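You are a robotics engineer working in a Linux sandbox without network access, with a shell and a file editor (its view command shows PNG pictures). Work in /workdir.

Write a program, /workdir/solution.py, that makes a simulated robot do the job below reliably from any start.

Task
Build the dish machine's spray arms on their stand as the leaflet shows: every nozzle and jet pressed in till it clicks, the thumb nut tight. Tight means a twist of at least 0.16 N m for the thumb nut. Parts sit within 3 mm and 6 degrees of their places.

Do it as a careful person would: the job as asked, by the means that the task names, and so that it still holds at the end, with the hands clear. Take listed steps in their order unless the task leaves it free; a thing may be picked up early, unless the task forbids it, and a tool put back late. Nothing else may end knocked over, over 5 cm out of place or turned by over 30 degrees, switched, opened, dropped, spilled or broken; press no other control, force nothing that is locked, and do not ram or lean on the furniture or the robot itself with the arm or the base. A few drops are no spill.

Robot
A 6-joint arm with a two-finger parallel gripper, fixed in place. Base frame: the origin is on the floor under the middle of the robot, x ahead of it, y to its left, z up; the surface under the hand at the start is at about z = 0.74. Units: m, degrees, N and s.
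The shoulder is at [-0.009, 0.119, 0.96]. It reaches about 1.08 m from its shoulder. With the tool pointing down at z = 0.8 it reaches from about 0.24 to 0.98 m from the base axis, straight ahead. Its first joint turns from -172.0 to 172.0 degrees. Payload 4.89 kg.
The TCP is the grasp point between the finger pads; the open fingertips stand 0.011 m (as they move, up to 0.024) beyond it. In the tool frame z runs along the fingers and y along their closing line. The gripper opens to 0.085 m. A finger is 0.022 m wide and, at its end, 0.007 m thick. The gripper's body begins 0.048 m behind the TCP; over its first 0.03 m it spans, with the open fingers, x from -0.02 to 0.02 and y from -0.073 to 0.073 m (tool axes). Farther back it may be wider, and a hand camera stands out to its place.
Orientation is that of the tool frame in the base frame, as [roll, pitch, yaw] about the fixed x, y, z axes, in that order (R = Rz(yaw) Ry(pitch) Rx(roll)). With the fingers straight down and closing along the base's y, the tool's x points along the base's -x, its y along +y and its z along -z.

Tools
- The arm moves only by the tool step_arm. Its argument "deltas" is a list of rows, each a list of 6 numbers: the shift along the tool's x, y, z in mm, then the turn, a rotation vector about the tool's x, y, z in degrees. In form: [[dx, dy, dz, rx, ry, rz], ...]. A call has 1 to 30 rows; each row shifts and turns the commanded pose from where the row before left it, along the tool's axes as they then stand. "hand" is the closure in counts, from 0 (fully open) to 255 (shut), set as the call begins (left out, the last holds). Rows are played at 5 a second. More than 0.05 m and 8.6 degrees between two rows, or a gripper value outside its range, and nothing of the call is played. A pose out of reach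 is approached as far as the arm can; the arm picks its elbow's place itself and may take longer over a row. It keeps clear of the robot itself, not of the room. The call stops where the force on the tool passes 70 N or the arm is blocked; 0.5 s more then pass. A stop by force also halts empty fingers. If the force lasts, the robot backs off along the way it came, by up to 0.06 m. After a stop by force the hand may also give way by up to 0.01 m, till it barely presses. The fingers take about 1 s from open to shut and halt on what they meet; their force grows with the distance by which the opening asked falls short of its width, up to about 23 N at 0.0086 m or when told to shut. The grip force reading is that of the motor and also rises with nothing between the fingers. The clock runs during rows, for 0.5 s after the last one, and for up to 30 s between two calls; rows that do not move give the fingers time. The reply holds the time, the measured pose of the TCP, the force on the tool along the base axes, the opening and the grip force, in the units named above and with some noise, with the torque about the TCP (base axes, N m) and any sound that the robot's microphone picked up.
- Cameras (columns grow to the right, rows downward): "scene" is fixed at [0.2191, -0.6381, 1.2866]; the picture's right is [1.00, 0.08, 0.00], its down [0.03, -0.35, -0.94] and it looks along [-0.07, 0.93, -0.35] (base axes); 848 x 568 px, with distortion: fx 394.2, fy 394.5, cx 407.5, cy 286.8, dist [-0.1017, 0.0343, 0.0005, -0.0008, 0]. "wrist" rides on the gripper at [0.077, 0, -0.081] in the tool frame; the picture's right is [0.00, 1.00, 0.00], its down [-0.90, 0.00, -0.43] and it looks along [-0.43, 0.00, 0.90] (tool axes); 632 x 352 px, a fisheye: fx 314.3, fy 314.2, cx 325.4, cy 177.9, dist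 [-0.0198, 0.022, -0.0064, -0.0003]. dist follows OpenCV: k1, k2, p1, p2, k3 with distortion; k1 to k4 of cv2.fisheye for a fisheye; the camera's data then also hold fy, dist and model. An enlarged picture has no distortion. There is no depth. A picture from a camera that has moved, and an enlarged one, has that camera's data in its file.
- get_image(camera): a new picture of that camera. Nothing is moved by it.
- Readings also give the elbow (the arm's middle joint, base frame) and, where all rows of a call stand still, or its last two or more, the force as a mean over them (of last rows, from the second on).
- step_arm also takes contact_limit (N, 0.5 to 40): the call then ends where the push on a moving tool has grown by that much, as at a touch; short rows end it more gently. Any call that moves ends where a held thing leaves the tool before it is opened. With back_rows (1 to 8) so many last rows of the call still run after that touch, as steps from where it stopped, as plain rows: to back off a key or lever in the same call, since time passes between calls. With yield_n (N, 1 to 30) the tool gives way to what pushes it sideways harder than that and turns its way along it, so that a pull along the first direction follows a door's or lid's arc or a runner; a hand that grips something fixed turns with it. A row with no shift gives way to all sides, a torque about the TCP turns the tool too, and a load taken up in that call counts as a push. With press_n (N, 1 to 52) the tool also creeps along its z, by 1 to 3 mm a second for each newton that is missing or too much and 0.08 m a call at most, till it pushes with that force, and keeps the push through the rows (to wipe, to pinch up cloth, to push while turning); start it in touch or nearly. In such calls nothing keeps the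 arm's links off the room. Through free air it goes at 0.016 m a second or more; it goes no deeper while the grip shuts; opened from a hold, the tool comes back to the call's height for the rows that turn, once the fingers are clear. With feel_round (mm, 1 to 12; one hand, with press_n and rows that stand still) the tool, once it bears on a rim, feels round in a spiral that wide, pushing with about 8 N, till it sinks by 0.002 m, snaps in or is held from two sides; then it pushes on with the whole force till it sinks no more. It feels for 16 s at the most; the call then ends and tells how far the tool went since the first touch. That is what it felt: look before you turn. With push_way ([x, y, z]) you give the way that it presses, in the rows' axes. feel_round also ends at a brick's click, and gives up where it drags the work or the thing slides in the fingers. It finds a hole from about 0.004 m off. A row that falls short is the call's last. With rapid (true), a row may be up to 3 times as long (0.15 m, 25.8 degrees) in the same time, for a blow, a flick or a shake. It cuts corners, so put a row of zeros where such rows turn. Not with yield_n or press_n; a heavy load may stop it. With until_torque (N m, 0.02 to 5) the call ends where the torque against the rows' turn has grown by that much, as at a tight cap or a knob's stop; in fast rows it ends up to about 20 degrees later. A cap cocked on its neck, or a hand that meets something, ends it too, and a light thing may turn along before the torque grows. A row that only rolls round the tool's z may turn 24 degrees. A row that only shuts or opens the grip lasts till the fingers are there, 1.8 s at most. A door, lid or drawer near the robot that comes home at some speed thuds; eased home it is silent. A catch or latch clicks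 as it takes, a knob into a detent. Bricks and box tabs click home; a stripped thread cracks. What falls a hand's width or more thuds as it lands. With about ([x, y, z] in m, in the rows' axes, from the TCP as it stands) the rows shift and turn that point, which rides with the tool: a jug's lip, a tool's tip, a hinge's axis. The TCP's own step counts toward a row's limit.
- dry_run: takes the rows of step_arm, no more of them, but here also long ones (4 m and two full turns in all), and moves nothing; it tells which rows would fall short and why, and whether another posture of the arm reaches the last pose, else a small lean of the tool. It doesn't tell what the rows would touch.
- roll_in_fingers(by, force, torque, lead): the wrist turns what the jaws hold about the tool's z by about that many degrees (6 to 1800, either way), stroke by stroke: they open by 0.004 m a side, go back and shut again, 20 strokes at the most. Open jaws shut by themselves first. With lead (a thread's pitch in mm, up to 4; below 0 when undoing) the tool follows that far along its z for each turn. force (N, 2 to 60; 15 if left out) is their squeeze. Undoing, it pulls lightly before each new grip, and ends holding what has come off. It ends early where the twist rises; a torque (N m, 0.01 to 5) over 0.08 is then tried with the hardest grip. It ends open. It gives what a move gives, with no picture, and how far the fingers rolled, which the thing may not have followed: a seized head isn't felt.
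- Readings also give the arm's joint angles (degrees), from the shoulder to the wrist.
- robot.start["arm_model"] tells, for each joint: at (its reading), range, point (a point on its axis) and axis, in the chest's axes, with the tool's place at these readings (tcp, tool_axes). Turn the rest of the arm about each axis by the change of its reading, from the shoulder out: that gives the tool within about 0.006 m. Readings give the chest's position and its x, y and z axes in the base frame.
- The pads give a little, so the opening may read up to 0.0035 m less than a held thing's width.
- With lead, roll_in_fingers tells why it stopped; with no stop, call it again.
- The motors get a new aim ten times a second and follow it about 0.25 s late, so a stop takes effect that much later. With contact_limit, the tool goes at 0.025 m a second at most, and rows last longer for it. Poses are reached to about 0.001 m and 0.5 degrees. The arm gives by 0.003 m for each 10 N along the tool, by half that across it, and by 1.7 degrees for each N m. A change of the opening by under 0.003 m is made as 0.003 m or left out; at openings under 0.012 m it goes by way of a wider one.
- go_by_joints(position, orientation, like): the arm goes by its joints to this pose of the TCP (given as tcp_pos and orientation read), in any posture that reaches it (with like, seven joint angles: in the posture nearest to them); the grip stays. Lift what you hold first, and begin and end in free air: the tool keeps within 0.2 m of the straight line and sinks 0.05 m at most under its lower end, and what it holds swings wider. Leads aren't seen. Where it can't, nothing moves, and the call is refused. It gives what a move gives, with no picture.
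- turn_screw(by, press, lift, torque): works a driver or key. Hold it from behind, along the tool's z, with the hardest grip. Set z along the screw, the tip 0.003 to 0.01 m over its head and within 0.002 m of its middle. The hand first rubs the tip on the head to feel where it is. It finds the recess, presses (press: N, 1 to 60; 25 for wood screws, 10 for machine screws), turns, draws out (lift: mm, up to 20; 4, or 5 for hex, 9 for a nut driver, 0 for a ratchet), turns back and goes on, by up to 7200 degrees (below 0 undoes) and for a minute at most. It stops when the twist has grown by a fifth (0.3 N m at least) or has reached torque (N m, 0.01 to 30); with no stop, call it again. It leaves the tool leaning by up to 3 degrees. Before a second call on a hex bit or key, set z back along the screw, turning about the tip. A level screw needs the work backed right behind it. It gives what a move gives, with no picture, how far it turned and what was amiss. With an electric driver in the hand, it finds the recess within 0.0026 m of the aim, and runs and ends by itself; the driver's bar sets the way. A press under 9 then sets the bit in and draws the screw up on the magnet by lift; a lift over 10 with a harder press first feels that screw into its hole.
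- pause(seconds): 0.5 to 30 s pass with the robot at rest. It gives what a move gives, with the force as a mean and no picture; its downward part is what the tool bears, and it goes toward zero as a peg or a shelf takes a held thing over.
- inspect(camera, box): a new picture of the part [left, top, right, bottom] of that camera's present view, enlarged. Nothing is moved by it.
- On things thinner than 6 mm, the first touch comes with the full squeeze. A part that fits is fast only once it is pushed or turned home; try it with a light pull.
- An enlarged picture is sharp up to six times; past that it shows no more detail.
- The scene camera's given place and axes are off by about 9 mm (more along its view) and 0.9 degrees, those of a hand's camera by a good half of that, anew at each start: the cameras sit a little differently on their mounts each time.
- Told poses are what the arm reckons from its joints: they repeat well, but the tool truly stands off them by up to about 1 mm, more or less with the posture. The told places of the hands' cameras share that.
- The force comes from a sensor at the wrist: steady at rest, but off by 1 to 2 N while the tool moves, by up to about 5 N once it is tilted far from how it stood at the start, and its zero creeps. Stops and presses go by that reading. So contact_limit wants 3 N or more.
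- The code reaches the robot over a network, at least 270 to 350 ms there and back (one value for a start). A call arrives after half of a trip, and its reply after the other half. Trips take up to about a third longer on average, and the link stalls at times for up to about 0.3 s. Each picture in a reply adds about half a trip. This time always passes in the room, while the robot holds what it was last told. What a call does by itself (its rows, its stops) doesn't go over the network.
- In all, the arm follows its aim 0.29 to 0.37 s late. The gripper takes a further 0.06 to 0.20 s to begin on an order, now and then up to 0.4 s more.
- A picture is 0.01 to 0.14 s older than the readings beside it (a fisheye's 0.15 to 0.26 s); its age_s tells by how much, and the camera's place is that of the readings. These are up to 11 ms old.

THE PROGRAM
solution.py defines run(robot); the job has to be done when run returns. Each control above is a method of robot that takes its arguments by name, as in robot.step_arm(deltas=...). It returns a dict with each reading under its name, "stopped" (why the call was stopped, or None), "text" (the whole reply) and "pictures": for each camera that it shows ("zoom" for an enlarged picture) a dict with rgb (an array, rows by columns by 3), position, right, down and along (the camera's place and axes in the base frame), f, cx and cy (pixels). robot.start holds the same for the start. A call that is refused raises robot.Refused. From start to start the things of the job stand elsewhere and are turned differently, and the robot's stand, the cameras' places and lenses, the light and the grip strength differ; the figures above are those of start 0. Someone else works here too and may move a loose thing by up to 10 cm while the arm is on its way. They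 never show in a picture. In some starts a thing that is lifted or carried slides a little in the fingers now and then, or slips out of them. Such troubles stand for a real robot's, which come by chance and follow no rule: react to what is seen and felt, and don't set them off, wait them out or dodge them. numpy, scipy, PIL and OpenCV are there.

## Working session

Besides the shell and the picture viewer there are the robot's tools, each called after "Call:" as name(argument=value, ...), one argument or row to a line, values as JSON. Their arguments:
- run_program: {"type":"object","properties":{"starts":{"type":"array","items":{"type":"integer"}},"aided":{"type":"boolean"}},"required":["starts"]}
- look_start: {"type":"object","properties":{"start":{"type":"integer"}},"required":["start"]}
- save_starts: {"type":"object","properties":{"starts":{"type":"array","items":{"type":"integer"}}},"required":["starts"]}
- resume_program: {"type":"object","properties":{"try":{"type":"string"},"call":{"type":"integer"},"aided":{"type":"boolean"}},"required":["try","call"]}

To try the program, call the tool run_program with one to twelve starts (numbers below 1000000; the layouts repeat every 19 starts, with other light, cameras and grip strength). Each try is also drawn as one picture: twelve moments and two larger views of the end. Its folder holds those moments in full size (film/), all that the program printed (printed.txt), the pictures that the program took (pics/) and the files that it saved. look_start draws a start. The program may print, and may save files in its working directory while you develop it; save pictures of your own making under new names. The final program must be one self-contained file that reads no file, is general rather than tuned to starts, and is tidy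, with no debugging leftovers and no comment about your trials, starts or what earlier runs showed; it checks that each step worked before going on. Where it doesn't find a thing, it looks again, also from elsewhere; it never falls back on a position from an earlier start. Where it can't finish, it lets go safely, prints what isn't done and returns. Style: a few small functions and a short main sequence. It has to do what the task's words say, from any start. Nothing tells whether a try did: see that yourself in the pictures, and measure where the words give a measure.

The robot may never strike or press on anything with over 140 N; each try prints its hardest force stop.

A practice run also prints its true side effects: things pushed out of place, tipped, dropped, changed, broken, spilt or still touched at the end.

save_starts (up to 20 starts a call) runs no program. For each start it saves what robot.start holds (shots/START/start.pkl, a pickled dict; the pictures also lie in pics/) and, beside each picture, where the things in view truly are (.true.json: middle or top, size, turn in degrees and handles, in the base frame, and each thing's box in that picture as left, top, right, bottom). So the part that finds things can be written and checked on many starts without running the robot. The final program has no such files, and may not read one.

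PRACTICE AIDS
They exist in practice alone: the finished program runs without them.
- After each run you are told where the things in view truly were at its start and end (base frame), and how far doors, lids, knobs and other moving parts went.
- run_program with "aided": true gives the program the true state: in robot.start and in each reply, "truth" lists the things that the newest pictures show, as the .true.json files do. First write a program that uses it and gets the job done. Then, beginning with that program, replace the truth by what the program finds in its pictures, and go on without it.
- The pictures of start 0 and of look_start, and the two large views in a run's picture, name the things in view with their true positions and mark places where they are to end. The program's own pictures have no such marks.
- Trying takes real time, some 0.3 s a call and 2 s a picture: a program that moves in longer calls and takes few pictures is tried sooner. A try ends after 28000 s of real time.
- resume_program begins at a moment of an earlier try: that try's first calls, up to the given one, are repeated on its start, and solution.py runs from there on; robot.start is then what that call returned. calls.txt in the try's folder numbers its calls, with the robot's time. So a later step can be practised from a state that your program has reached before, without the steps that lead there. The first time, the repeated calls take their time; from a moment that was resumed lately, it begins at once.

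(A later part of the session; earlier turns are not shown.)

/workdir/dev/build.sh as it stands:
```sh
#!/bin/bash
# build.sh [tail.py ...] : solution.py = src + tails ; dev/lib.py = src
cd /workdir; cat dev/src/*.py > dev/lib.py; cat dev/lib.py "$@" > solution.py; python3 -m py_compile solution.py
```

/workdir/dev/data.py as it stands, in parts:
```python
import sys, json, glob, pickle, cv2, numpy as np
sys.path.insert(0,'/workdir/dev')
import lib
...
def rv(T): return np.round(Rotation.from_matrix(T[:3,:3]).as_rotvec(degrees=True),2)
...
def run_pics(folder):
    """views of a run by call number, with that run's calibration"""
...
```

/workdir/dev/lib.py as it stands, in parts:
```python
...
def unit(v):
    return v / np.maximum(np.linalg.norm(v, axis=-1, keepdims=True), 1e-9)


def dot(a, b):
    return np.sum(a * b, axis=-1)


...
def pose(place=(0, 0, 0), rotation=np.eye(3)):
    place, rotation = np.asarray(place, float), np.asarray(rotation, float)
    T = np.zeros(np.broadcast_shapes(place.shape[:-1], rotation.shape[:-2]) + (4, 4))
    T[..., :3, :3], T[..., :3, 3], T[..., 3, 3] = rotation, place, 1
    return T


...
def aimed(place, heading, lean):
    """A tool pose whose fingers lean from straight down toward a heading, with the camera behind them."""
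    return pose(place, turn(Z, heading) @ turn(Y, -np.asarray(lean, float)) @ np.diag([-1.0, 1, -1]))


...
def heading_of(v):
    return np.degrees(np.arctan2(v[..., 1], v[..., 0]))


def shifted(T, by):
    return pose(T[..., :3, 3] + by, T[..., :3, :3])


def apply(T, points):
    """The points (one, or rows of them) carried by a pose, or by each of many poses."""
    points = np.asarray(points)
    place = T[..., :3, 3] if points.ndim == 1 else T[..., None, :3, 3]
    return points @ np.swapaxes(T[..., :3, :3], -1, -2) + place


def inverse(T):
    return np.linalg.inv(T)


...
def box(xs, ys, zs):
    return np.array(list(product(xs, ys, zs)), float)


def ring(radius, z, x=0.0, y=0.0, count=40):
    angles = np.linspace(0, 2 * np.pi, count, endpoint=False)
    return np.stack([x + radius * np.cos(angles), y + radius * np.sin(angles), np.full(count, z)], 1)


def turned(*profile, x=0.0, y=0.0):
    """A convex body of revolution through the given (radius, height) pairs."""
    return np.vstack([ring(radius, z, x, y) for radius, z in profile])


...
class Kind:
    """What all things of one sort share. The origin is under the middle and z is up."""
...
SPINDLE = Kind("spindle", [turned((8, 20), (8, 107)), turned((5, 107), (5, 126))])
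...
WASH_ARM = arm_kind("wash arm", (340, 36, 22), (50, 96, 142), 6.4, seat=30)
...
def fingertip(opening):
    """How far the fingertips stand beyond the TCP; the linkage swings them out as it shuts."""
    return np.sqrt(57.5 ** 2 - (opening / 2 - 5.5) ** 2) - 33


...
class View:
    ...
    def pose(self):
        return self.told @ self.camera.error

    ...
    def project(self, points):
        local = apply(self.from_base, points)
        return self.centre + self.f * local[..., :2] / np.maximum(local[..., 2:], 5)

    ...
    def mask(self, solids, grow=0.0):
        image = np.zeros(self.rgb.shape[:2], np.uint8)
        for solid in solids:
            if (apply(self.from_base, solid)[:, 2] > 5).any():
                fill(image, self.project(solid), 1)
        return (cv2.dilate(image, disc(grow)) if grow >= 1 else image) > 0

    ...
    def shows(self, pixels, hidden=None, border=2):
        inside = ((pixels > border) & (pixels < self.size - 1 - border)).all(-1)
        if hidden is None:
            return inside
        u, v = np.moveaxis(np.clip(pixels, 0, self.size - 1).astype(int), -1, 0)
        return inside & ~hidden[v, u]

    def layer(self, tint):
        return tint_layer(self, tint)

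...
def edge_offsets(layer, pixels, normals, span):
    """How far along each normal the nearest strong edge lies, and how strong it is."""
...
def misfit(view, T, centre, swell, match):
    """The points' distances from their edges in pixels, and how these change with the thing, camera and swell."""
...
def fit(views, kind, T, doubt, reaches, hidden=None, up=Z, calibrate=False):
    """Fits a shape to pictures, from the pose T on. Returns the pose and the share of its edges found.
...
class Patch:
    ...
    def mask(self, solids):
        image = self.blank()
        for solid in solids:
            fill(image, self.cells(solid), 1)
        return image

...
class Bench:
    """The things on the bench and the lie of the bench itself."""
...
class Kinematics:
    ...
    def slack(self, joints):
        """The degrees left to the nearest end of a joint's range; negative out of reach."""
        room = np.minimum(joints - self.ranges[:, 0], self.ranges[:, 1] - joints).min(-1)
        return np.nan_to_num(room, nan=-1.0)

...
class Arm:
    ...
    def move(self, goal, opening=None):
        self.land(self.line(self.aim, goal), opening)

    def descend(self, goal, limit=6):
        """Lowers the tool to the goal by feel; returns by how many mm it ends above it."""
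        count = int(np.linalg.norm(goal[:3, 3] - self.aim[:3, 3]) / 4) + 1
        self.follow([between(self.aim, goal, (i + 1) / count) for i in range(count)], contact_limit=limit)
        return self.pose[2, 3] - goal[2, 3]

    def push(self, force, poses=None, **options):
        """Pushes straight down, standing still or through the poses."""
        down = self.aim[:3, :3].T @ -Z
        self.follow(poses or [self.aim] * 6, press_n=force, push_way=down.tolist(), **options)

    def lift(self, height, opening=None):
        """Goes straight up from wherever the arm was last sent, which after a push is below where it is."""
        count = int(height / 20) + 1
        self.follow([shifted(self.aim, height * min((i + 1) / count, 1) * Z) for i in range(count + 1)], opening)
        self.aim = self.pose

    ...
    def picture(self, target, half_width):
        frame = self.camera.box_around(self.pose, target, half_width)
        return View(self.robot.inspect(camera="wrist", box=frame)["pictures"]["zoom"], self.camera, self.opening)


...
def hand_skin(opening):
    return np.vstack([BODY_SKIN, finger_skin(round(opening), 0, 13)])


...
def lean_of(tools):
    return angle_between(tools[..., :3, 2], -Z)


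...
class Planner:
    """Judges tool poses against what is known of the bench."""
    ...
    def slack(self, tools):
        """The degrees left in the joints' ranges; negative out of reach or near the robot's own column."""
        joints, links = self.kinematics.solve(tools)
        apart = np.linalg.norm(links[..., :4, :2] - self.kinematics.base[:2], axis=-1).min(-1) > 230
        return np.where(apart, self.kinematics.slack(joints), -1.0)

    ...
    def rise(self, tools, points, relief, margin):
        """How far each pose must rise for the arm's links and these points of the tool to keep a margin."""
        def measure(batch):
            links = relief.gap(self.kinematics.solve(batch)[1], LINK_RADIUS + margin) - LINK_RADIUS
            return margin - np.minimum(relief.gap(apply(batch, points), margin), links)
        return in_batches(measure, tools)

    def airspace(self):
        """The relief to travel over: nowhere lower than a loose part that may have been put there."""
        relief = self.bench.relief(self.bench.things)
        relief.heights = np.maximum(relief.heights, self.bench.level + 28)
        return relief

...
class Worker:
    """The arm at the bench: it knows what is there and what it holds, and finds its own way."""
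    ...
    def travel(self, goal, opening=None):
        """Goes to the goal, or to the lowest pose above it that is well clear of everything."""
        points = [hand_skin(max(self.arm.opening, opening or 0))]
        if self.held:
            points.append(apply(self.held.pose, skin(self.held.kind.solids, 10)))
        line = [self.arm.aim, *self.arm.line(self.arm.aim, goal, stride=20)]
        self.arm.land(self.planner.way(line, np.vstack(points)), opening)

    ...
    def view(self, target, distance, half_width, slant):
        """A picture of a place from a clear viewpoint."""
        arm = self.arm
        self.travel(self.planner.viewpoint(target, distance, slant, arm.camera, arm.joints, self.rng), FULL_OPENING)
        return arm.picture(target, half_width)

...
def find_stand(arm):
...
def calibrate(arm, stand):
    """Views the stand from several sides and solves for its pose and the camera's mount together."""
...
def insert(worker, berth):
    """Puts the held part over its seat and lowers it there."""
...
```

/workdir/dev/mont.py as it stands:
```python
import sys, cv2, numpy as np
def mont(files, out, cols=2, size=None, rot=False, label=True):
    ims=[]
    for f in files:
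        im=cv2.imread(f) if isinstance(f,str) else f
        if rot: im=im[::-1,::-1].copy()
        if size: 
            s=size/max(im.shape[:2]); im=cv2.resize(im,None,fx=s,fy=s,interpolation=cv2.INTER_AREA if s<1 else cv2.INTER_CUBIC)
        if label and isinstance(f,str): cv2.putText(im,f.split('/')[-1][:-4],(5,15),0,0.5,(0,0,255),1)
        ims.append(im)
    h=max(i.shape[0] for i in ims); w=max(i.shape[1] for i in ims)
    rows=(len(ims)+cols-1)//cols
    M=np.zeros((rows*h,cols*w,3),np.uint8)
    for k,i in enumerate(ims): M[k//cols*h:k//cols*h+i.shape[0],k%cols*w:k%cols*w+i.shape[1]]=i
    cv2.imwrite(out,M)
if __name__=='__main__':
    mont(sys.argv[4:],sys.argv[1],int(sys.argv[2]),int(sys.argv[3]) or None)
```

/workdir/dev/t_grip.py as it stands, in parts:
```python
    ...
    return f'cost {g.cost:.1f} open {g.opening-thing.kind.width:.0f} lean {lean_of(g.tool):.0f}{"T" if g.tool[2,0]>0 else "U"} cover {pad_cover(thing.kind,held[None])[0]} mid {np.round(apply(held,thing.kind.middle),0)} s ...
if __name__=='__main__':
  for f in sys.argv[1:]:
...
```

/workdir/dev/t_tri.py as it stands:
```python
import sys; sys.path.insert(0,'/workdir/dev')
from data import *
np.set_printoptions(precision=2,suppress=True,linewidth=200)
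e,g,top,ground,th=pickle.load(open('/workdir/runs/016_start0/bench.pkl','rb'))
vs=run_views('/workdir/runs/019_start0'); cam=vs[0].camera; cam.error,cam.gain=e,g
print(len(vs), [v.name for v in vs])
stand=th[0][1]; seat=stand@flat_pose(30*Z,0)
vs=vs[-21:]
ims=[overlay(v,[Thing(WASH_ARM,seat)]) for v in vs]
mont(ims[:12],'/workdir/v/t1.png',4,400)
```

View /workdir/v/t1.png

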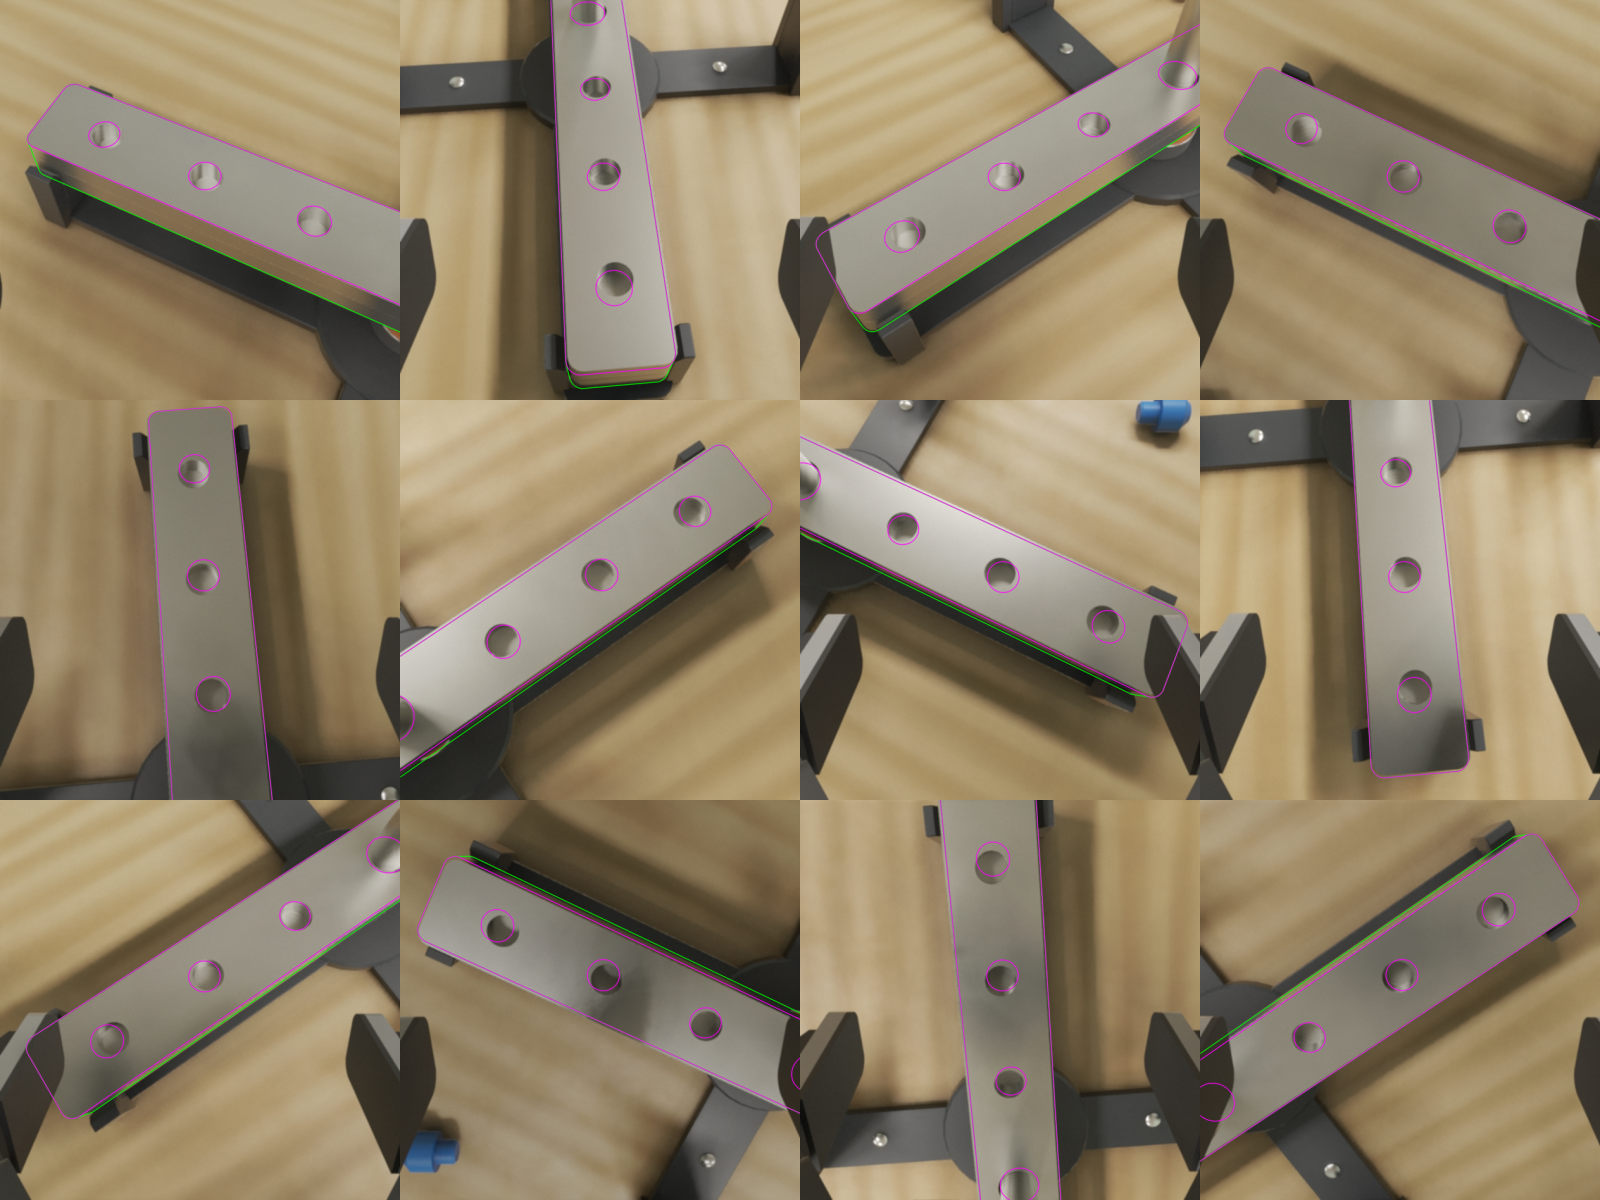

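```bash
cd /workdir && cat >> dev/t_tri.py <<'EOF'
from scipy.optimize import least_squares
HOLE=Kind('h',[ring(6.4,0)],[ring(6.4,0)])
obs=[]
for v in vs:
    T,s=fit([v],WASH_ARM,seat,(4,0.05,0.02,0.3),(5,3,2,1.2,0.8),[v.hand])
    line=''
    for x in (50,96,142):
        H,q=fit([v],HOLE,T@pose((x,0,22)),(1,0.01,0.01,0.01),(1.2,0.8,0.6),[v.hand])
        d=(H-seat@pose((x,0,22)))[:3,3]
        line+=f' {d[:2]} q{q:.2f}'
        if q>0.55: obs.append((v,x,v.project(H[:3,3])))
    ray=unit(apply(seat,np.array([96,0,22.]))-v.pose[:3,3])
    print(v.name,f'lean {lean_of(v.tool):.0f}{"T" if v.tool[2,0]>0 else "U"} ray {ray} dist {np.linalg.norm(apply(seat,np.array([96,0,22.]))-v.pose[:3,3]):.0f}',(T-seat)[:2,3],f'{s:.2f}',line)
pickle.dump([(v.told,v.f,v.centre,x,p,v.name) for v,x,p in obs],open('/workdir/v/obs.pkl','wb'))
def resid(p,mount,fs,show=False):
    err=e@pose(p[3:6]*mount,Rotation.from_rotvec(p[6:9]*mount,degrees=True).as_matrix())
    out=[]
    for v,x,px in obs:
        P=apply(seat,np.array([x*(1+p[11]/100),p[10]*x/100,22.]))+p[:3]
        L=apply(inverse(v.told@err),P)
        out.append((v.centre+v.f*(1+fs*p[9]/100)*L[:2]/L[2]-px)*L[2]/v.f)
    return np.array(out)
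for mount,fs in ((0,0),(1,0),(1,1)):
    r=least_squares(lambda p:np.r_[resid(p,mount,fs).ravel(),p*1e-3],np.zeros(12),loss='soft_l1',f_scale=0.5)
    R=resid(r.x,mount,fs)
    print(mount,fs,r.x,'rms',R.std(0))
for (v,x,px),rr in zip(obs,R): print(v.name,x,rr,end='; ')
EOF
python3 dev/t_tri.py
```

```text
22 ['125', '129', '132', '135', '138', '141', '143', '145', '147', '150', '153', '155', '158', '160', '162', '164', '168', '170', '172', '174', '177', '179']
129 lean 60T ray [ 0.18  0.49 -0.85] dist 252 [-0.23 -0.26] 0.80  [-0.02 -0.25] q0.55 [ 0.7 -0.7] q0.62 [ 1.3  -1.15] q0.51
132 lean 60T ray [ 0.34 -0.4  -0.85] dist 212 [ 0.72 -2.02] 0.66  [ 0.31 -1.67] q1.00 [ 1.05 -2.16] q0.93 [ 1.69 -2.68] q0.84
135 lean 60T ray [ 0.52  0.09 -0.85] dist 212 [ 0.91 -1.16] 0.70  [ 0.69 -0.76] q0.87 [ 1.36 -1.22] q0.63 [ 1.93 -1.84] q0.64
138 lean 40T ray [ 0.07  0.19 -0.98] dist 212 [ 0.21 -1.23] 0.67  [-0.01 -0.92] q1.00 [ 0.7  -1.47] q0.94 [ 1.41 -1.96] q0.84
141 lean 40T ray [-0.13  0.17 -0.98] dist 212 [ 0.23 -1.48] 0.81  [ 0.05 -1.13] q0.82 [ 0.73 -1.65] q0.89 [ 1.31 -2.13] q0.94
143 lean 40T ray [-0.2  -0.03 -0.98] dist 252 [ 0.02 -1.3 ] 0.77  [-0.28 -1.01] q0.83 [ 0.39 -1.64] q0.86 [ 1.06 -2.06] q0.84
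145 lean 40T ray [-0.08 -0.2  -0.98] dist 177 [ 0.3  -1.75] 0.79  [ 0.   -1.44] q0.99 [ 0.7  -2.01] q0.86 [ 1.41 -2.57] q0.88
147 lean 40T ray [ 0.14 -0.17 -0.98] dist 177 [ 1.05 -2.15] 0.74  [ 0.29 -1.31] q0.79 [ 0.87 -1.86] q0.66 [ 1.48 -2.39] q0.87
150 lean 40T ray [ 0.21  0.04 -0.98] dist 177 [ 0.53 -1.13] 0.73  [ 0.27 -0.76] q0.91 [ 0.84 -1.32] q0.83 [ 1.5  -1.98] q0.87
153 lean 15T ray [-0.07 -0.21 -0.97] dist 212 [-0.17 -1.29] 0.79  [-0.03 -1.49] q1.00 [ 0.61 -2.14] q0.99 [ 1.27 -2.72] q0.82
155 lean 15T ray [ 0.14 -0.16 -0.98] dist 176 [ 1.3  -2.55] 0.69  [ 0.31 -1.6 ] q1.00 [ 1.07 -2.22] q0.88 [ 1.61 -2.81] q0.85
158 lean 15T ray [ 0.22  0.05 -0.97] dist 212 [ 0.16 -0.57] 0.66  [ 0.24 -0.78] q0.87 [ 1.03 -1.37] q0.92 [ 1.77 -2.02] q0.94
160 lean 15T ray [ 0.07  0.2  -0.98] dist 177 [ 0.76 -1.07] 0.80  [ 0.35 -0.46] q0.75 [ 1.01 -0.99] q0.90 [ 1.62 -1.56] q0.86
162 lean 15T ray [-0.14  0.16 -0.98] dist 177 [ 0.2  -0.95] 0.78  [-0.07 -0.7 ] q0.91 [ 0.52 -1.21] q0.88 [ 1.05 -1.77] q0.85
164 lean 15T ray [-0.2  -0.05 -0.98] dist 177 [-0.08 -1.56] 0.79  [-0.5  -1.23] q0.88 [ 0.07 -1.78] q0.82 [ 0.76 -2.34] q0.85
168 lean 10U ray [-0.19 -0.57 -0.8 ] dist 177 [-1.05 -1.96] 0.77  [-0.62 -2.47] q1.00 [-0.11 -3.  ] q1.00 [ 0.36 -3.51] q1.00
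170 lean 10U ray [ 0.4  -0.45 -0.8 ] dist 177 [ 1.54 -2.83] 0.68  [ 0.68 -2.04] q1.00 [ 1.32 -2.67] q1.00 [ 1.89 -3.21] q0.99
172 lean 10U ray [ 0.59  0.12 -0.8 ] dist 176 [ 0.87 -0.68] 0.75  [ 1.37 -1.04] q1.00 [ 2.01 -1.51] q1.00 [ 2.59 -1.98] q1.00
174 lean 10U ray [ 0.2   0.58 -0.79] dist 212 [ 0.64 -0.19] 0.82  [0.46 0.12] q0.86 [ 0.97 -0.36] q0.99 [ 1.52 -0.81] q0.99
177 lean 10U ray [-0.4   0.46 -0.79] dist 176 [-0.5  -0.26] 0.86  [-0.83 -0.18] q0.82 [-0.29 -0.68] q0.92 [ 0.22 -1.06] q1.00
179 lean 10U ray [-0.61 -0.11 -0.79] dist 251 [-0.72 -1.88] 0.80  [-1.01 -1.69] q1.00 [-0.39 -2.22] q1.00 [ 0.25 -2.78] q1.00
0 0 [-1.3   0.1   1.59 -0.    0.    0.   -0.    0.   -0.    0.   -0.14 -2.69] rms [0.17 0.13]
1 0 [-1.19 -0.08  1.47  0.72 -0.48 -0.26 -0.09 -0.2   0.03  0.   -0.19 -2.5 ] rms [0.14 0.12]
1 1 [ 0.34 -1.65  1.54  0.71 -0.36 -0.37 -0.02 -0.19  0.03 -2.25 -0.19 -0.26] rms [0.14 0.12]
129 50 [ 0.41 -0.05]; 129 96 [0.39 0.04]; 132 50 [-0.   -0.04]; 132 96 [ 0.01 -0.13]; 132 142 [-0.06 -0.06]; 135 50 [ 0.23 -0.04]; 135 96 [ 0.31 -0.02]; 135 142 [ 0.2  -0.08]; 138 50 [0.04 0.  ]; 138 96 [0.   0.01]; 138 142 [0.07 0.12]; 141 50 [-0.07 -0.25]; 141 96 [-0.08 -0.25]; 141 142 [-0.03 -0.07]; 143 50 [ 0.04 -0.07]; 143 96 [ 0.07 -0.03]; 143 142 [-0.11 -0.03]; 145 50 [0.07 0.18]; 145 96 [0.05 0.16]; 145 142 [0.15 0.18]; 147 50 [0.03 0.23]; 147 96 [-0.06  0.14]; 147 142 [-0.11  0.17]; 150 50 [0.2  0.18]; 150 96 [0.18 0.11]; 150 142 [0.04 0.1 ]; 153 50 [-0.11  0.09]; 153 96 [-0.12  0.01]; 153 142 [-0.11  0.01]; 155 50 [-0.02 -0.1 ]; 155 96 [-0.08 -0.18]; 155 142 [-0.01 -0.2 ]; 158 50 [-0.17  0.1 ]; 158 96 [-0.22  0.04]; 158 142 [-0.1  -0.03]; 160 50 [-0.01 -0.2 ]; 160 96 [ 0.02 -0.22]; 160 142 [ 0.04 -0.17]; 162 50 [0.07 0.12]; 162 96 [0.08 0.11]; 162 142 [0.02 0.01]; 164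 50 [-0.09 -0.02]; 164 96 [-0.13 -0.06]; 164 142 [-0.09 -0.05]; 168 50 [ 0.14 -0.02]; 168 96 [ 0.16 -0.07]; 168 142 [ 0.13 -0.14]; 170 50 [0.06 0.14]; 170 96 [0.02 0.17]; 170 142 [-0.02  0.02]; 172 50 [0.12 0.03]; 172 96 [-0.01  0.04]; 172 142 [ 0.06 -0.03]; 174 50 [-0.09  0.01]; 174 96 [-0.13  0.01]; 174 142 [-0.19 -0.04]; 177 50 [-0.24 -0.09]; 177 96 [-0.18  0.05]; 177 142 [-0.09 -0.14]; 179 50 [-0.23  0.13]; 179 96 [-0.21  0.12]; 179 142 [-0.09  0.05]; 
```

```bash
cd /workdir
cat > dev/tails/exp3.py <<'EOF'


def run(robot):
    w = Worker(robot)
    arm = w.arm
    stand = find_stand(arm)
    calibrate(arm, stand)
    b = w.bench = Bench(stand)
    w.planner = Planner(arm.kinematics, b)
    b.ground = b.ground + 0
    pickle.dump((arm.camera.error, arm.camera.gain, b.top, b.ground, [(x.kind.name, x.pose) for x in b.things]), open("bench.pkl", "wb"))
    rng = np.random.default_rng(1)
    targets = [(0, 0, 20), (150, 0, 20), (-150, 0, 20), (0, 110, 50), (0, -110, 50), (0, 0, 110)]
    n = 0
    for target in targets:
        centre = apply(stand.pose, np.array(target, float))
        for heading in range(-150, 151, 60):
            for _ in range(20):
                lean, gaze, distance = rng.uniform(-45, 20), rng.uniform(0, 35), rng.uniform(190, 300)
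                h = heading + heading_of(centre)
                ray = aimed(centre, h, lean + gaze)[:3, 2]
                tool = aimed(centre - distance * ray, h, lean) @ pose(-arm.camera.on_tool[:3, 3])
                out = (tool[:3, 3] - 200 * tool[:3, 2] - stand.pose[:3, 3]) @ unit(stand.pose[:3, 3] * [1, 1, 0])
                if out < 170 and w.planner.slack(tool[None])[0] > 6 and w.planner.rise(tool[None], hand_skin(85), w.planner.airspace(), 20)[0] <= 0:
                    try:
                        w.travel(tool, 85)
                        arm.picture(centre, 110)
                        n += 1
                        if n % 6 == 0:
                            robot.pause(seconds=1)
                            arm.picture(centre, 110)
                    except Trouble as t:
                        print(t)
                    break
    # touches: table-level things with the shut tips
    for local in ((0, 0, 126), (60, 0, 6), (-60, 0, 6)):
        tip = apply(stand.pose, np.array(local, float)) + Z * fingertip(0)
        w.travel(aimed(tip + 20 * Z, heading_of(stand.pose[:3, 0]) + 90 if abs((heading_of(stand.pose[:3, 0]) + 90 - heading_of(tip) + 180) % 360 - 180) < 90 else heading_of(stand.pose[:3, 0]) - 90, 0), 0)
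        arm.move(shifted(arm.aim, (tip[2] + 8 - arm.aim[2, 3]) * Z))
        arm.descend(shifted(arm.aim, -14 * Z), limit=4)
        line = f"{local} z {arm.pose[2, 3] - local[2]:.2f} F {arm.reading['wrist_force'][2]}"
        for f in (2, 5, 10, 20):
            arm.push(f)
            line += f" | {arm.pose[2, 3] - local[2]:.2f} F {arm.reading['wrist_force'][2]}"
        print(line)
        arm.lift(60)
    arm.picture(apply(arm.pose, 10 * Z), 45)
EOF
dev/build.sh dev/tails/log.py dev/tails/exp3.py
```

```text
(no output)
```

Call:
run_program(
  starts=[0,5,11],
)

```text
start 0: the program crashed; ended at 274 s after 116 calls; force stops 1, the hardest at 70 N; side effects: none; picture: runs/020_start0/film.png
truly, at the start (base frame, m): wash arm middle [0.582, 0.525, 0.751], turned -16.0 degrees; rinse arm middle [0.269, 0.591, 0.748], turned -135.0 degrees; thrust bearing middle [0.547, 0.293, 0.748], turned 2.0 degrees; spacer sleeve middle [0.813, 0.435, 0.757], turned 3.0 degrees; top washer middle [0.587, 0.135, 0.744], turned -27.0 degrees; wash nozzle middle [0.742, 0.285, 0.75], turned 115.0 degrees; wash nozzle middle [0.788, -0.046, 0.75], turned 56.0 degrees; wash nozzle middle [0.83, 0.009, 0.75], turned 51.0 degrees; wash nozzle middle [0.903, 0.276, 0.75], turned -95.0 degrees; wash nozzle middle [0.64, 0.152, 0.75], turned -23.0 degrees; wash nozzle middle [0.756, 0.245, 0.75], turned -70.0 degrees; rinse jet middle [0.723, 0.03, 0.756], turned 62.0 degrees; rinse jet middle [0.704, 0.355, 0.748], turned -150.0 degrees; rinse jet middle [0.849, 0.082, 0.756], turned 56.0 degrees; rinse jet middle [0.812, 0.133, 0.756], turned -140.0 degrees; thumb nut middle [0.919, 0.017, 0.749], turned -94.0 degrees
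truly, at the end (base frame, m): wash arm middle [0.582, 0.525, 0.751], turned -16.0 degrees; rinse arm middle [0.269, 0.591, 0.748], turned -135.0 degrees; thrust bearing middle [0.547, 0.293, 0.748], turned 2.0 degrees; spacer sleeve middle [0.813, 0.435, 0.757], turned 3.0 degrees; top washer middle [0.587, 0.135, 0.744], turned -27.0 degrees; wash nozzle middle [0.742, 0.285, 0.75], turned 115.0 degrees; wash nozzle middle [0.788, -0.046, 0.75], turned 56.0 degrees; wash nozzle middle [0.83, 0.009, 0.75], turned 51.0 degrees; wash nozzle middle [0.903, 0.276, 0.75], turned -95.0 degrees; wash nozzle middle [0.64, 0.152, 0.75], turned -23.0 degrees; wash nozzle middle [0.756, 0.245, 0.75], turned -70.0 degrees; rinse jet middle [0.723, 0.03, 0.756], turned 62.0 degrees; rinse jet middle [0.704, 0.355, 0.748], turned -150.0 degrees; rinse jet middle [0.849, 0.082, 0.756], turned 56.0 degrees; rinse jet middle [0.812, 0.133, 0.756], turned -140.0 degrees; thumb nut middle [0.919, 0.017, 0.749], turned -94.0 degrees
(0, 0, 126) z 763.90 F 0.2 | 763.90 F 1.9 | 763.90 F 4.3 | 763.90 F 10.8 | 763.90 F 19.7
  [110] step_arm n4 {} pos [537.1 411.5 810.2] F [ 0.5  0.5 -0.3] T [-0.09, 0.09, 0.02] w 0.0 stop stopped in row 3: the force on the tool passed its limit at 70 N (the readings are from after the stop); the commanded pose is now the measured one
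Traceback (most recent call last):
  File "solution.py", line 1762, in run
    arm.move(shifted(arm.aim, (tip[2] + 8 - arm.aim[2, 3]) * Z))
    ~~~~~~~~^^^^^^^^^^^^^^^^^^^^^^^^^^^^^^^^^^^^^^^^^^^^^^^^^^^^
  File "solution.py", line 916, in move
    self.land(self.line(self.aim, goal), opening)
    ~~~~~~~~~^^^^^^^^^^^^^^^^^^^^^^^^^^^^^^^^^^^^
  File "solution.py", line 912, in land
    raise Trouble(f"the arm did not get there ({stopped})")
<run_path>.Trouble: the arm did not get there (stopped in row 3: the force on the tool passed its limit at 70 N (the readings are from after the stop); the commanded pose is now the measured one)

start 5: the program crashed; ended at 289 s after 116 calls; force stops 1, the hardest at 70 N; side effects: none; picture: runs/020_start5/film.png
truly, at the start (base frame, m): wash arm middle [0.482, 0.457, 0.751], turned 46.0 degrees; rinse arm middle [0.307, 0.493, 0.748], turned -101.0 degrees; thrust bearing middle [0.87, -0.108, 0.745], turned 145.0 degrees; spacer sleeve middle [0.768, 0.3, 0.757], turned 154.0 degrees; top washer middle [1.017, 0.026, 0.744], turned -27.0 degrees; wash nozzle middle [0.607, 0.23, 0.758], turned 150.0 degrees; wash nozzle middle [0.68, 0.151, 0.75], turned 134.0 degrees; wash nozzle middle [0.704, 0.221, 0.75], turned 153.0 degrees; wash nozzle middle [0.624, 0.289, 0.758], turned -44.0 degrees; wash nozzle middle [0.786, 0.146, 0.75], turned 142.0 degrees; wash nozzle middle [0.718, -0.068, 0.75], turned -146.0 degrees; rinse jet middle [0.692, 0.098, 0.748], turned 67.0 degrees; rinse jet middle [0.714, 0.065, 0.748], turned 135.0 degrees; rinse jet middle [0.783, -0.08, 0.756], turned -45.0 degrees; rinse jet middle [0.75, -0.11, 0.748], turned -103.0 degrees; thumb nut middle [0.848, 0.237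, 0.749], turned 134.0 degrees
truly, at the end (base frame, m): wash arm middle [0.482, 0.457, 0.751], turned 46.0 degrees; rinse arm middle [0.307, 0.493, 0.748], turned -101.0 degrees; thrust bearing middle [0.87, -0.108, 0.745], turned 145.0 degrees; spacer sleeve middle [0.768, 0.3, 0.757], turned 154.0 degrees; top washer middle [1.017, 0.026, 0.744], turned -27.0 degrees; wash nozzle middle [0.607, 0.23, 0.758], turned 150.0 degrees; wash nozzle middle [0.68, 0.151, 0.75], turned 134.0 degrees; wash nozzle middle [0.704, 0.221, 0.75], turned 153.0 degrees; wash nozzle middle [0.624, 0.289, 0.758], turned -44.0 degrees; wash nozzle middle [0.786, 0.146, 0.75], turned 142.0 degrees; wash nozzle middle [0.718, -0.068, 0.75], turned -146.0 degrees; rinse jet middle [0.692, 0.098, 0.748], turned 67.0 degrees; rinse jet middle [0.714, 0.065, 0.748], turned 135.0 degrees; rinse jet middle [0.783, -0.08, 0.756], turned -45.0 degrees; rinse jet middle [0.75, -0.11, 0.748], turned -103.0 degrees; thumb nut middle [0.848, 0.237, 0.749], turned 134.0 degrees
(0, 0, 126) z 763.90 F 0.5 | 763.90 F 2.7 | 763.90 F 5.1 | 763.80 F 9.5 | 763.80 F 20.4
  [110] step_arm n4 {} pos [572.9 305.9 806.3] F [-1.   0.  -0.4] T [0.03, -0.1, -0.01] w 0.0 stop stopped in row 4: the force on the tool passed its limit at 70 N (the readings are from after the stop); the commanded pose is now the measured one
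Traceback (most recent call last):
  File "solution.py", line 1762, in run
    arm.move(shifted(arm.aim, (tip[2] + 8 - arm.aim[2, 3]) * Z))
    ~~~~~~~~^^^^^^^^^^^^^^^^^^^^^^^^^^^^^^^^^^^^^^^^^^^^^^^^^^^^
  File "solution.py", line 916, in move
    self.land(self.line(self.aim, goal), opening)
    ~~~~~~~~~^^^^^^^^^^^^^^^^^^^^^^^^^^^^^^^^^^^^
  File "solution.py", line 912, in land
    raise Trouble(f"the arm did not get there ({stopped})")
<run_path>.Trouble: the arm did not get there (stopped in row 4: the force on the tool passed its limit at 70 N (the readings are from after the stop); the commanded pose is now the measured one)

start 11: the program crashed; ended at 281 s after 116 calls; force stops 1, the hardest at 70 N; side effects: none; picture: runs/020_start11/film.png
truly, at the start (base frame, m): wash arm middle [0.43, 0.357, 0.751], turned -109.0 degrees; rinse arm middle [0.269, 0.581, 0.748], turned -22.0 degrees; thrust bearing middle [0.786, -0.144, 0.749], turned 151.0 degrees; spacer sleeve middle [0.785, 0.238, 0.757], turned -33.0 degrees; top washer middle [0.536, 0.222, 0.75], turned 67.0 degrees; wash nozzle middle [0.633, 0.079, 0.75], turned 28.0 degrees; wash nozzle middle [0.902, -0.047, 0.75], turned 1.0 degrees; wash nozzle middle [0.583, 0.279, 0.75], turned -153.0 degrees; wash nozzle middle [0.766, 0.128, 0.75], turned -25.0 degrees; wash nozzle middle [0.96, 0.007, 0.75], turned -170.0 degrees; wash nozzle middle [0.651, -0.103, 0.75], turned -19.0 degrees; rinse jet middle [0.937, 0.056, 0.756], turned -40.0 degrees; rinse jet middle [0.582, 0.042, 0.748], turned 123.0 degrees; rinse jet middle [0.722, -0.002, 0.756], turned -179.0 degrees; rinse jet middle [0.745, 0.215, 0.748], turned -20.0 degrees; thumb nut middle [0.708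, -0.169, 0.749], turned -127.0 degrees
truly, at the end (base frame, m): wash arm middle [0.43, 0.357, 0.751], turned -109.0 degrees; rinse arm middle [0.269, 0.581, 0.748], turned -22.0 degrees; thrust bearing middle [0.786, -0.144, 0.749], turned 151.0 degrees; spacer sleeve middle [0.785, 0.238, 0.757], turned -33.0 degrees; top washer middle [0.536, 0.222, 0.75], turned 67.0 degrees; wash nozzle middle [0.633, 0.079, 0.75], turned 28.0 degrees; wash nozzle middle [0.902, -0.047, 0.75], turned 1.0 degrees; wash nozzle middle [0.583, 0.279, 0.75], turned -153.0 degrees; wash nozzle middle [0.766, 0.128, 0.75], turned -25.0 degrees; wash nozzle middle [0.96, 0.007, 0.75], turned -170.0 degrees; rinse jet middle [0.937, 0.056, 0.756], turned -40.0 degrees; rinse jet middle [0.582, 0.042, 0.748], turned 123.0 degrees; rinse jet middle [0.722, -0.002, 0.756], turned -179.0 degrees; rinse jet middle [0.745, 0.215, 0.748], turned -20.0 degrees; spray arm leaflet middle [0.822, 0.445, 0.873], turned -56.0 degrees; nozzle board middle [0.799, 0.0, 0.749], turned -45.0 degrees
(0, 0, 126) z 763.60 F 0.5 | 763.60 F 2.8 | 763.60 F 5.1 | 763.60 F 9.8 | 763.60 F 21.2
  [110] step_arm n4 {} pos [537.  268.6 810.8] F [ 0.2 -0.2 -0.1] T [0.02, 0.0, -0.03] w 0.0 stop stopped in row 3: the force on the tool passed its limit at 70 N (the readings are from after the stop); the commanded pose is now the measured one
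Traceback (most recent call last):
  File "solution.py", line 1762, in run
    arm.move(shifted(arm.aim, (tip[2] + 8 - arm.aim[2, 3]) * Z))
    ~~~~~~~~^^^^^^^^^^^^^^^^^^^^^^^^^^^^^^^^^^^^^^^^^^^^^^^^^^^^
  File "solution.py", line 916, in move
    self.land(self.line(self.aim, goal), opening)
    ~~~~~~~~~^^^^^^^^^^^^^^^^^^^^^^^^^^^^^^^^^^^^
  File "solution.py", line 912, in land
    raise Trouble(f"the arm did not get there ({stopped})")
<run_path>.Trouble: the arm did not get there (stopped in row 3: the force on the tool passed its limit at 70 N (the readings are from after the stop); the commanded pose is now the measured one)
```

```bash
cd /workdir && cat > dev/t_dims.py <<'EOF'
import sys; sys.path.insert(0,'/workdir/dev')
from data import *
np.set_printoptions(precision=2,suppress=True,linewidth=220)
P0=dict(L=172,W=22,t=6,l=130,w=16,hub=40,hubh=8,col=18,colh=20,a0=152,a1=166,ai=19,ao=25,aseat=30,atop=42,b0=110,b1=124,bi=13,bo=19,bseat=86,btop=99,sx=110,sy=75.5,sr=4,sz=6.3)
def model(p):
    g=type('o',(),p)
    solids=[box((-g.L,g.L),(-g.W,g.W),(0,g.t)),box((-g.w,g.w),(-g.l,g.l),(0,g.t)),turned((g.hub,0),(g.hub,g.hubh-1),(g.hub-1,g.hubh)),turned((g.col,g.hubh),(g.col,g.colh))]
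    for s in (1,-1):
        solids+=[box((s*g.a0,s*g.a1),(-g.ai,g.ai),(g.t,g.aseat)),box((-g.bi,g.bi),(s*g.b0,s*g.b1),(g.t,g.bseat))]
        for t in (1,-1):
            solids+=[box((s*g.a0,s*g.a1),(t*g.ai,t*g.ao),(g.t,g.atop)),box((t*g.bi,t*g.bo),(s*g.b0,s*g.b1),(g.t,g.btop))]
    screws=[ring(g.sr,g.sz,x,y) for x,y in ((g.sx,0),(-g.sx,0),(0,g.sy),(0,-g.sy))]
    return Kind('stand',solids,[ring(g.col,g.colh)]+screws,'dark',plate=solids[:3])
def matches(view,kind,T,reach,hidden):
    """per point: index a, index b, share (into the stacked corners), edge, normal, weight, is_mark"""
    scale=view.scale(T[:3,3]); span=max(reach*scale,2.5); spacing=5
    out=[]; base=0; hulls=[]; parts=[]
    def tr(idx,corners):
        px=view.project(apply(T,corners)); rows=[]
        for i in range(len(idx)):
            j=(i+1)%len(idx); d=px[j]-px[i]; n=np.linalg.norm(d)
            if n<1e-6 or n>4000: continue
            k=max(int(round(n/spacing)),1)
            for t in (np.arange(k)+.5)/k:
                rows.append([idx[i],idx[j],t,*view.project(apply(T,(1-t)*corners[i]+t*corners[j])),*(unit(d)@[[0,-1],[1,0]])])
        return np.array(rows).reshape(-1,7)
    for solid in kind.solids:
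        px=view.project(apply(T,solid)); order=cv2.convexHull(px.astype(np.float32),returnPoints=False)[:,0]
        n=unit((np.roll(px[order],-1,0)-px[order])@[[0,-1],[1,0]]); hulls.append((n,dot(n,px[order])))
        parts.append(tr(base+order,solid[order])); base+=len(solid)
    R=np.vstack(parts); R=R[np.all([((R[:,3:5]+0.4*R[:,5:7])@n.T-c).max(1)>0 for n,c in hulls],0)]
    groups=[(R,'dark',0)]; ms=[]
    for m in kind.marks: ms.append(tr(base+np.arange(len(m)),m)); base+=len(m)
    groups.append((np.vstack(ms),'log',1))
    for R,tint,flag in groups:
        R=R[view.shows(R[:,3:5],hidden,8)]
        if not len(R): continue
        off,st=edge_offsets(view.layer(tint),R[:,3:5],R[:,5:7],span)
        out.append(np.c_[R[:,:3],R[:,3:5]+off[:,None]*R[:,5:7],R[:,5:7],np.clip(st/0.1-0.3,0,1),np.full(len(R),flag)])
    return np.vstack(out)
def corners(p): k=model(p); return np.vstack(k.solids+k.marks)
def solve(folder,p,free,first=7,fs=0):
    d,th=run_pics(folder); vs=list(d.values())[first:]; cam=vs[0].camera; T=th[0].pose; f0=[v.f for v in vs]
    p=dict(p); swell=0; fe=0
    for reach in (3,2,1.5,1,1,0.7):
        kind=model(p); M=[matches(v,kind,T,reach,v.hand|v.mask([apply(T,s) for s in SPINDLE.solids],3)) for v in vs]
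        for it in range(3):
            C=corners(p); dC=[corners({**p,k:p[k]+1})-C for k in free]
            A=[];b=[];W=[]
            for v,m in zip(vs,M):
                i,j,t=m[:,0].astype(int),m[:,1].astype(int),m[:,2:3]
                pts=(1-t)*C[i]+t*C[j]
                err,J=misfit(v,T,T[:3,3],0,(pts,m[:,3:5],m[:,5:7],m[:,7]))
                sc=J[:,12].copy(); J[:,12]*=1-m[:,8]; err=err+swell*J[:,12]
                Jd=[dot(J[:,:3],((1-t)*x[i]+t*x[j])@T[:3,:3].T) for x in dC]
                Jf=dot(v.project(apply(T,pts))-v.centre,m[:,5:7])/100*fs
                A.append(np.c_[J,Jf,np.array(Jd).reshape(len(free),len(J)).T]/sc[:,None]); b.append(err/sc); W.append(m[:,7])
            A,b,W=np.vstack(A),np.concatenate(b),np.concatenate(W); w=W/((reach*0.3)**2+b**2)
            step=-np.linalg.solve(A.T*w@A+1e-2*np.eye(A.shape[1]),A.T@(w*b))
            T=pose(T[:3,3]+step[:3],Rotation.from_rotvec(step[3:6]).as_matrix()@T[:3,:3])
            cam.error=cam.error@pose(step[6:9],Rotation.from_rotvec(step[9:12]).as_matrix()); swell+=step[12]; fe+=step[13]
            for v,f in zip(vs,f0): v.f=f*(1+fe/100)
            for k,s in zip(free,step[14:]): p[k]+=s
    print(folder,'stand',T[:3,3],'tilt',T[:2,2]*57.3,'cam',cam.error[:3,3],rv(cam.error),f'swell {swell:.2f} f {fe:.2f}% mad {np.median(np.abs(b[W>.5])):.2f}')
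    if free: print('  ',{k:round(float(p[k]),1) for k in free})
    return vs,T,p
if __name__=='__main__':
    for n in (0,5,11):
        f=f'/workdir/runs/020_start{n}'
        solve(f,P0,[])
        vs,T,p=solve(f,P0,list(P0))
        solve(f,P0,list(P0),fs=1)
        pickle.dump((vs[0].camera.error,T,p),open(f'/workdir/v/dims{n}.pkl','wb'))
EOF
time python3 dev/t_dims.py
```

```text
/workdir/runs/020_start0 stand [579.96 368.21 741.31] tilt [-0.06 -0.06] cam [ -0.82   6.85 -13.21] [-0.65  0.08 -0.11] swell -0.20 f 0.00% mad 0.22
/workdir/runs/020_start0 stand [579.96 368.21 741.74] tilt [-0.03 -0.11] cam [ -1.03   6.85 -13.19] [-0.65  0.11 -0.08] swell -0.17 f 0.00% mad 0.15
   {'L': 172.0, 'W': 22.1, 't': 5.3, 'l': 127.4, 'w': 16.1, 'hub': 40.1, 'hubh': 7.1, 'col': 18.2, 'colh': 19.1, 'a0': 154.2, 'a1': 166.0, 'ai': 19.6, 'ao': 25.8, 'aseat': 29.1, 'atop': 41.5, 'b0': 112.0, 'b1': 123.9, 'bi': 13.4, 'bo': 19.9, 'bseat': 85.6, 'btop': 97.8, 'sx': 109.9, 'sy': 74.9, 'sr': 4.1, 'sz': 6.4}
/workdir/runs/020_start0 stand [579.96 368.2  741.74] tilt [-0.03 -0.11] cam [ -1.03   6.83 -12.84] [-0.65  0.11 -0.08] swell -0.18 f -0.12% mad 0.15
   {'L': 172.0, 'W': 22.1, 't': 5.3, 'l': 127.4, 'w': 16.1, 'hub': 40.1, 'hubh': 7.1, 'col': 18.2, 'colh': 19.1, 'a0': 154.2, 'a1': 166.0, 'ai': 19.6, 'ao': 25.8, 'aseat': 29.1, 'atop': 41.5, 'b0': 112.0, 'b1': 123.9, 'bi': 13.4, 'bo': 19.9, 'bseat': 85.6, 'btop': 97.8, 'sx': 109.9, 'sy': 74.9, 'sr': 4.1, 'sz': 6.4}
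/workdir/runs/020_start5 stand [614.49 262.18 741.48] tilt [0.14 0.03] cam [ 2.8   5.27 -0.93] [ 0.52 -0.38  0.41] swell -0.13 f 0.00% mad 0.22
/workdir/runs/020_start5 stand [614.48 262.15 741.95] tilt [ 0.12 -0.05] cam [ 2.87  5.16 -0.96] [ 0.5  -0.4   0.41] swell 0.28 f 0.00% mad 0.14
   {'L': 171.7, 'W': 21.7, 't': 5.0, 'l': 127.1, 'w': 15.7, 'hub': 39.7, 'hubh': 6.9, 'col': 18.1, 'colh': 19.1, 'a0': 154.4, 'a1': 165.5, 'ai': 19.6, 'ao': 25.5, 'aseat': 29.0, 'atop': 41.3, 'b0': 112.3, 'b1': 123.5, 'bi': 13.6, 'bo': 19.5, 'bseat': 85.1, 'btop': 97.5, 'sx': 109.9, 'sy': 74.9, 'sr': 4.0, 'sz': 6.3}
/workdir/runs/020_start5 stand [614.49 262.15 742.01] tilt [ 0.11 -0.05] cam [ 2.89  5.11 -0.13] [ 0.49 -0.41  0.41] swell 0.29 f -0.31% mad 0.13
   {'L': 171.6, 'W': 21.7, 't': 5.0, 'l': 127.1, 'w': 15.7, 'hub': 39.7, 'hubh': 6.8, 'col': 18.1, 'colh': 19.0, 'a0': 154.4, 'a1': 165.5, 'ai': 19.7, 'ao': 25.5, 'aseat': 29.0, 'atop': 41.2, 'b0': 112.3, 'b1': 123.5, 'bi': 13.6, 'bo': 19.5, 'bseat': 85.0, 'btop': 97.3, 'sx': 109.9, 'sy': 74.9, 'sr': 4.0, 'sz': 6.3}
/workdir/runs/020_start11 stand [579.22 226.27 741.43] tilt [ 0.05 -0.  ] cam [-3.53 -1.61  4.44] [0.24 0.   0.21] swell -0.12 f 0.00% mad 0.19
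/workdir/runs/020_start11 stand [579.23 226.27 742.03] tilt [ 0.03 -0.05] cam [-3.6  -1.64  4.42] [0.24 0.01 0.21] swell 0.06 f 0.00% mad 0.11
   {'L': 171.8, 'W': 22.0, 't': 5.0, 'l': 127.5, 'w': 15.9, 'hub': 39.9, 'hubh': 7.0, 'col': 18.1, 'colh': 18.9, 'a0': 154.2, 'a1': 165.6, 'ai': 19.5, 'ao': 25.7, 'aseat': 28.9, 'atop': 41.3, 'b0': 112.2, 'b1': 123.7, 'bi': 13.3, 'bo': 19.8, 'bseat': 85.2, 'btop': 97.5, 'sx': 109.9, 'sy': 74.9, 'sr': 4.0, 'sz': 6.3}
/workdir/runs/020_start11 stand [579.23 226.26 742.03] tilt [ 0.03 -0.05] cam [-3.59 -1.66  4.7 ] [0.23 0.01 0.21] swell 0.05 f -0.11% mad 0.11
   {'L': 171.8, 'W': 22.0, 't': 5.0, 'l': 127.5, 'w': 15.9, 'hub': 39.9, 'hubh': 7.0, 'col': 18.1, 'colh': 18.9, 'a0': 154.2, 'a1': 165.6, 'ai': 19.4, 'ao': 25.7, 'aseat': 29.0, 'atop': 41.3, 'b0': 112.2, 'b1': 123.7, 'bi': 13.3, 'bo': 19.8, 'bseat': 85.2, 'btop': 97.5, 'sx': 109.9, 'sy': 74.9, 'sr': 4.0, 'sz': 6.3}
real	3m30.420s
user	3m38.198s
sys	0m0.672s
```

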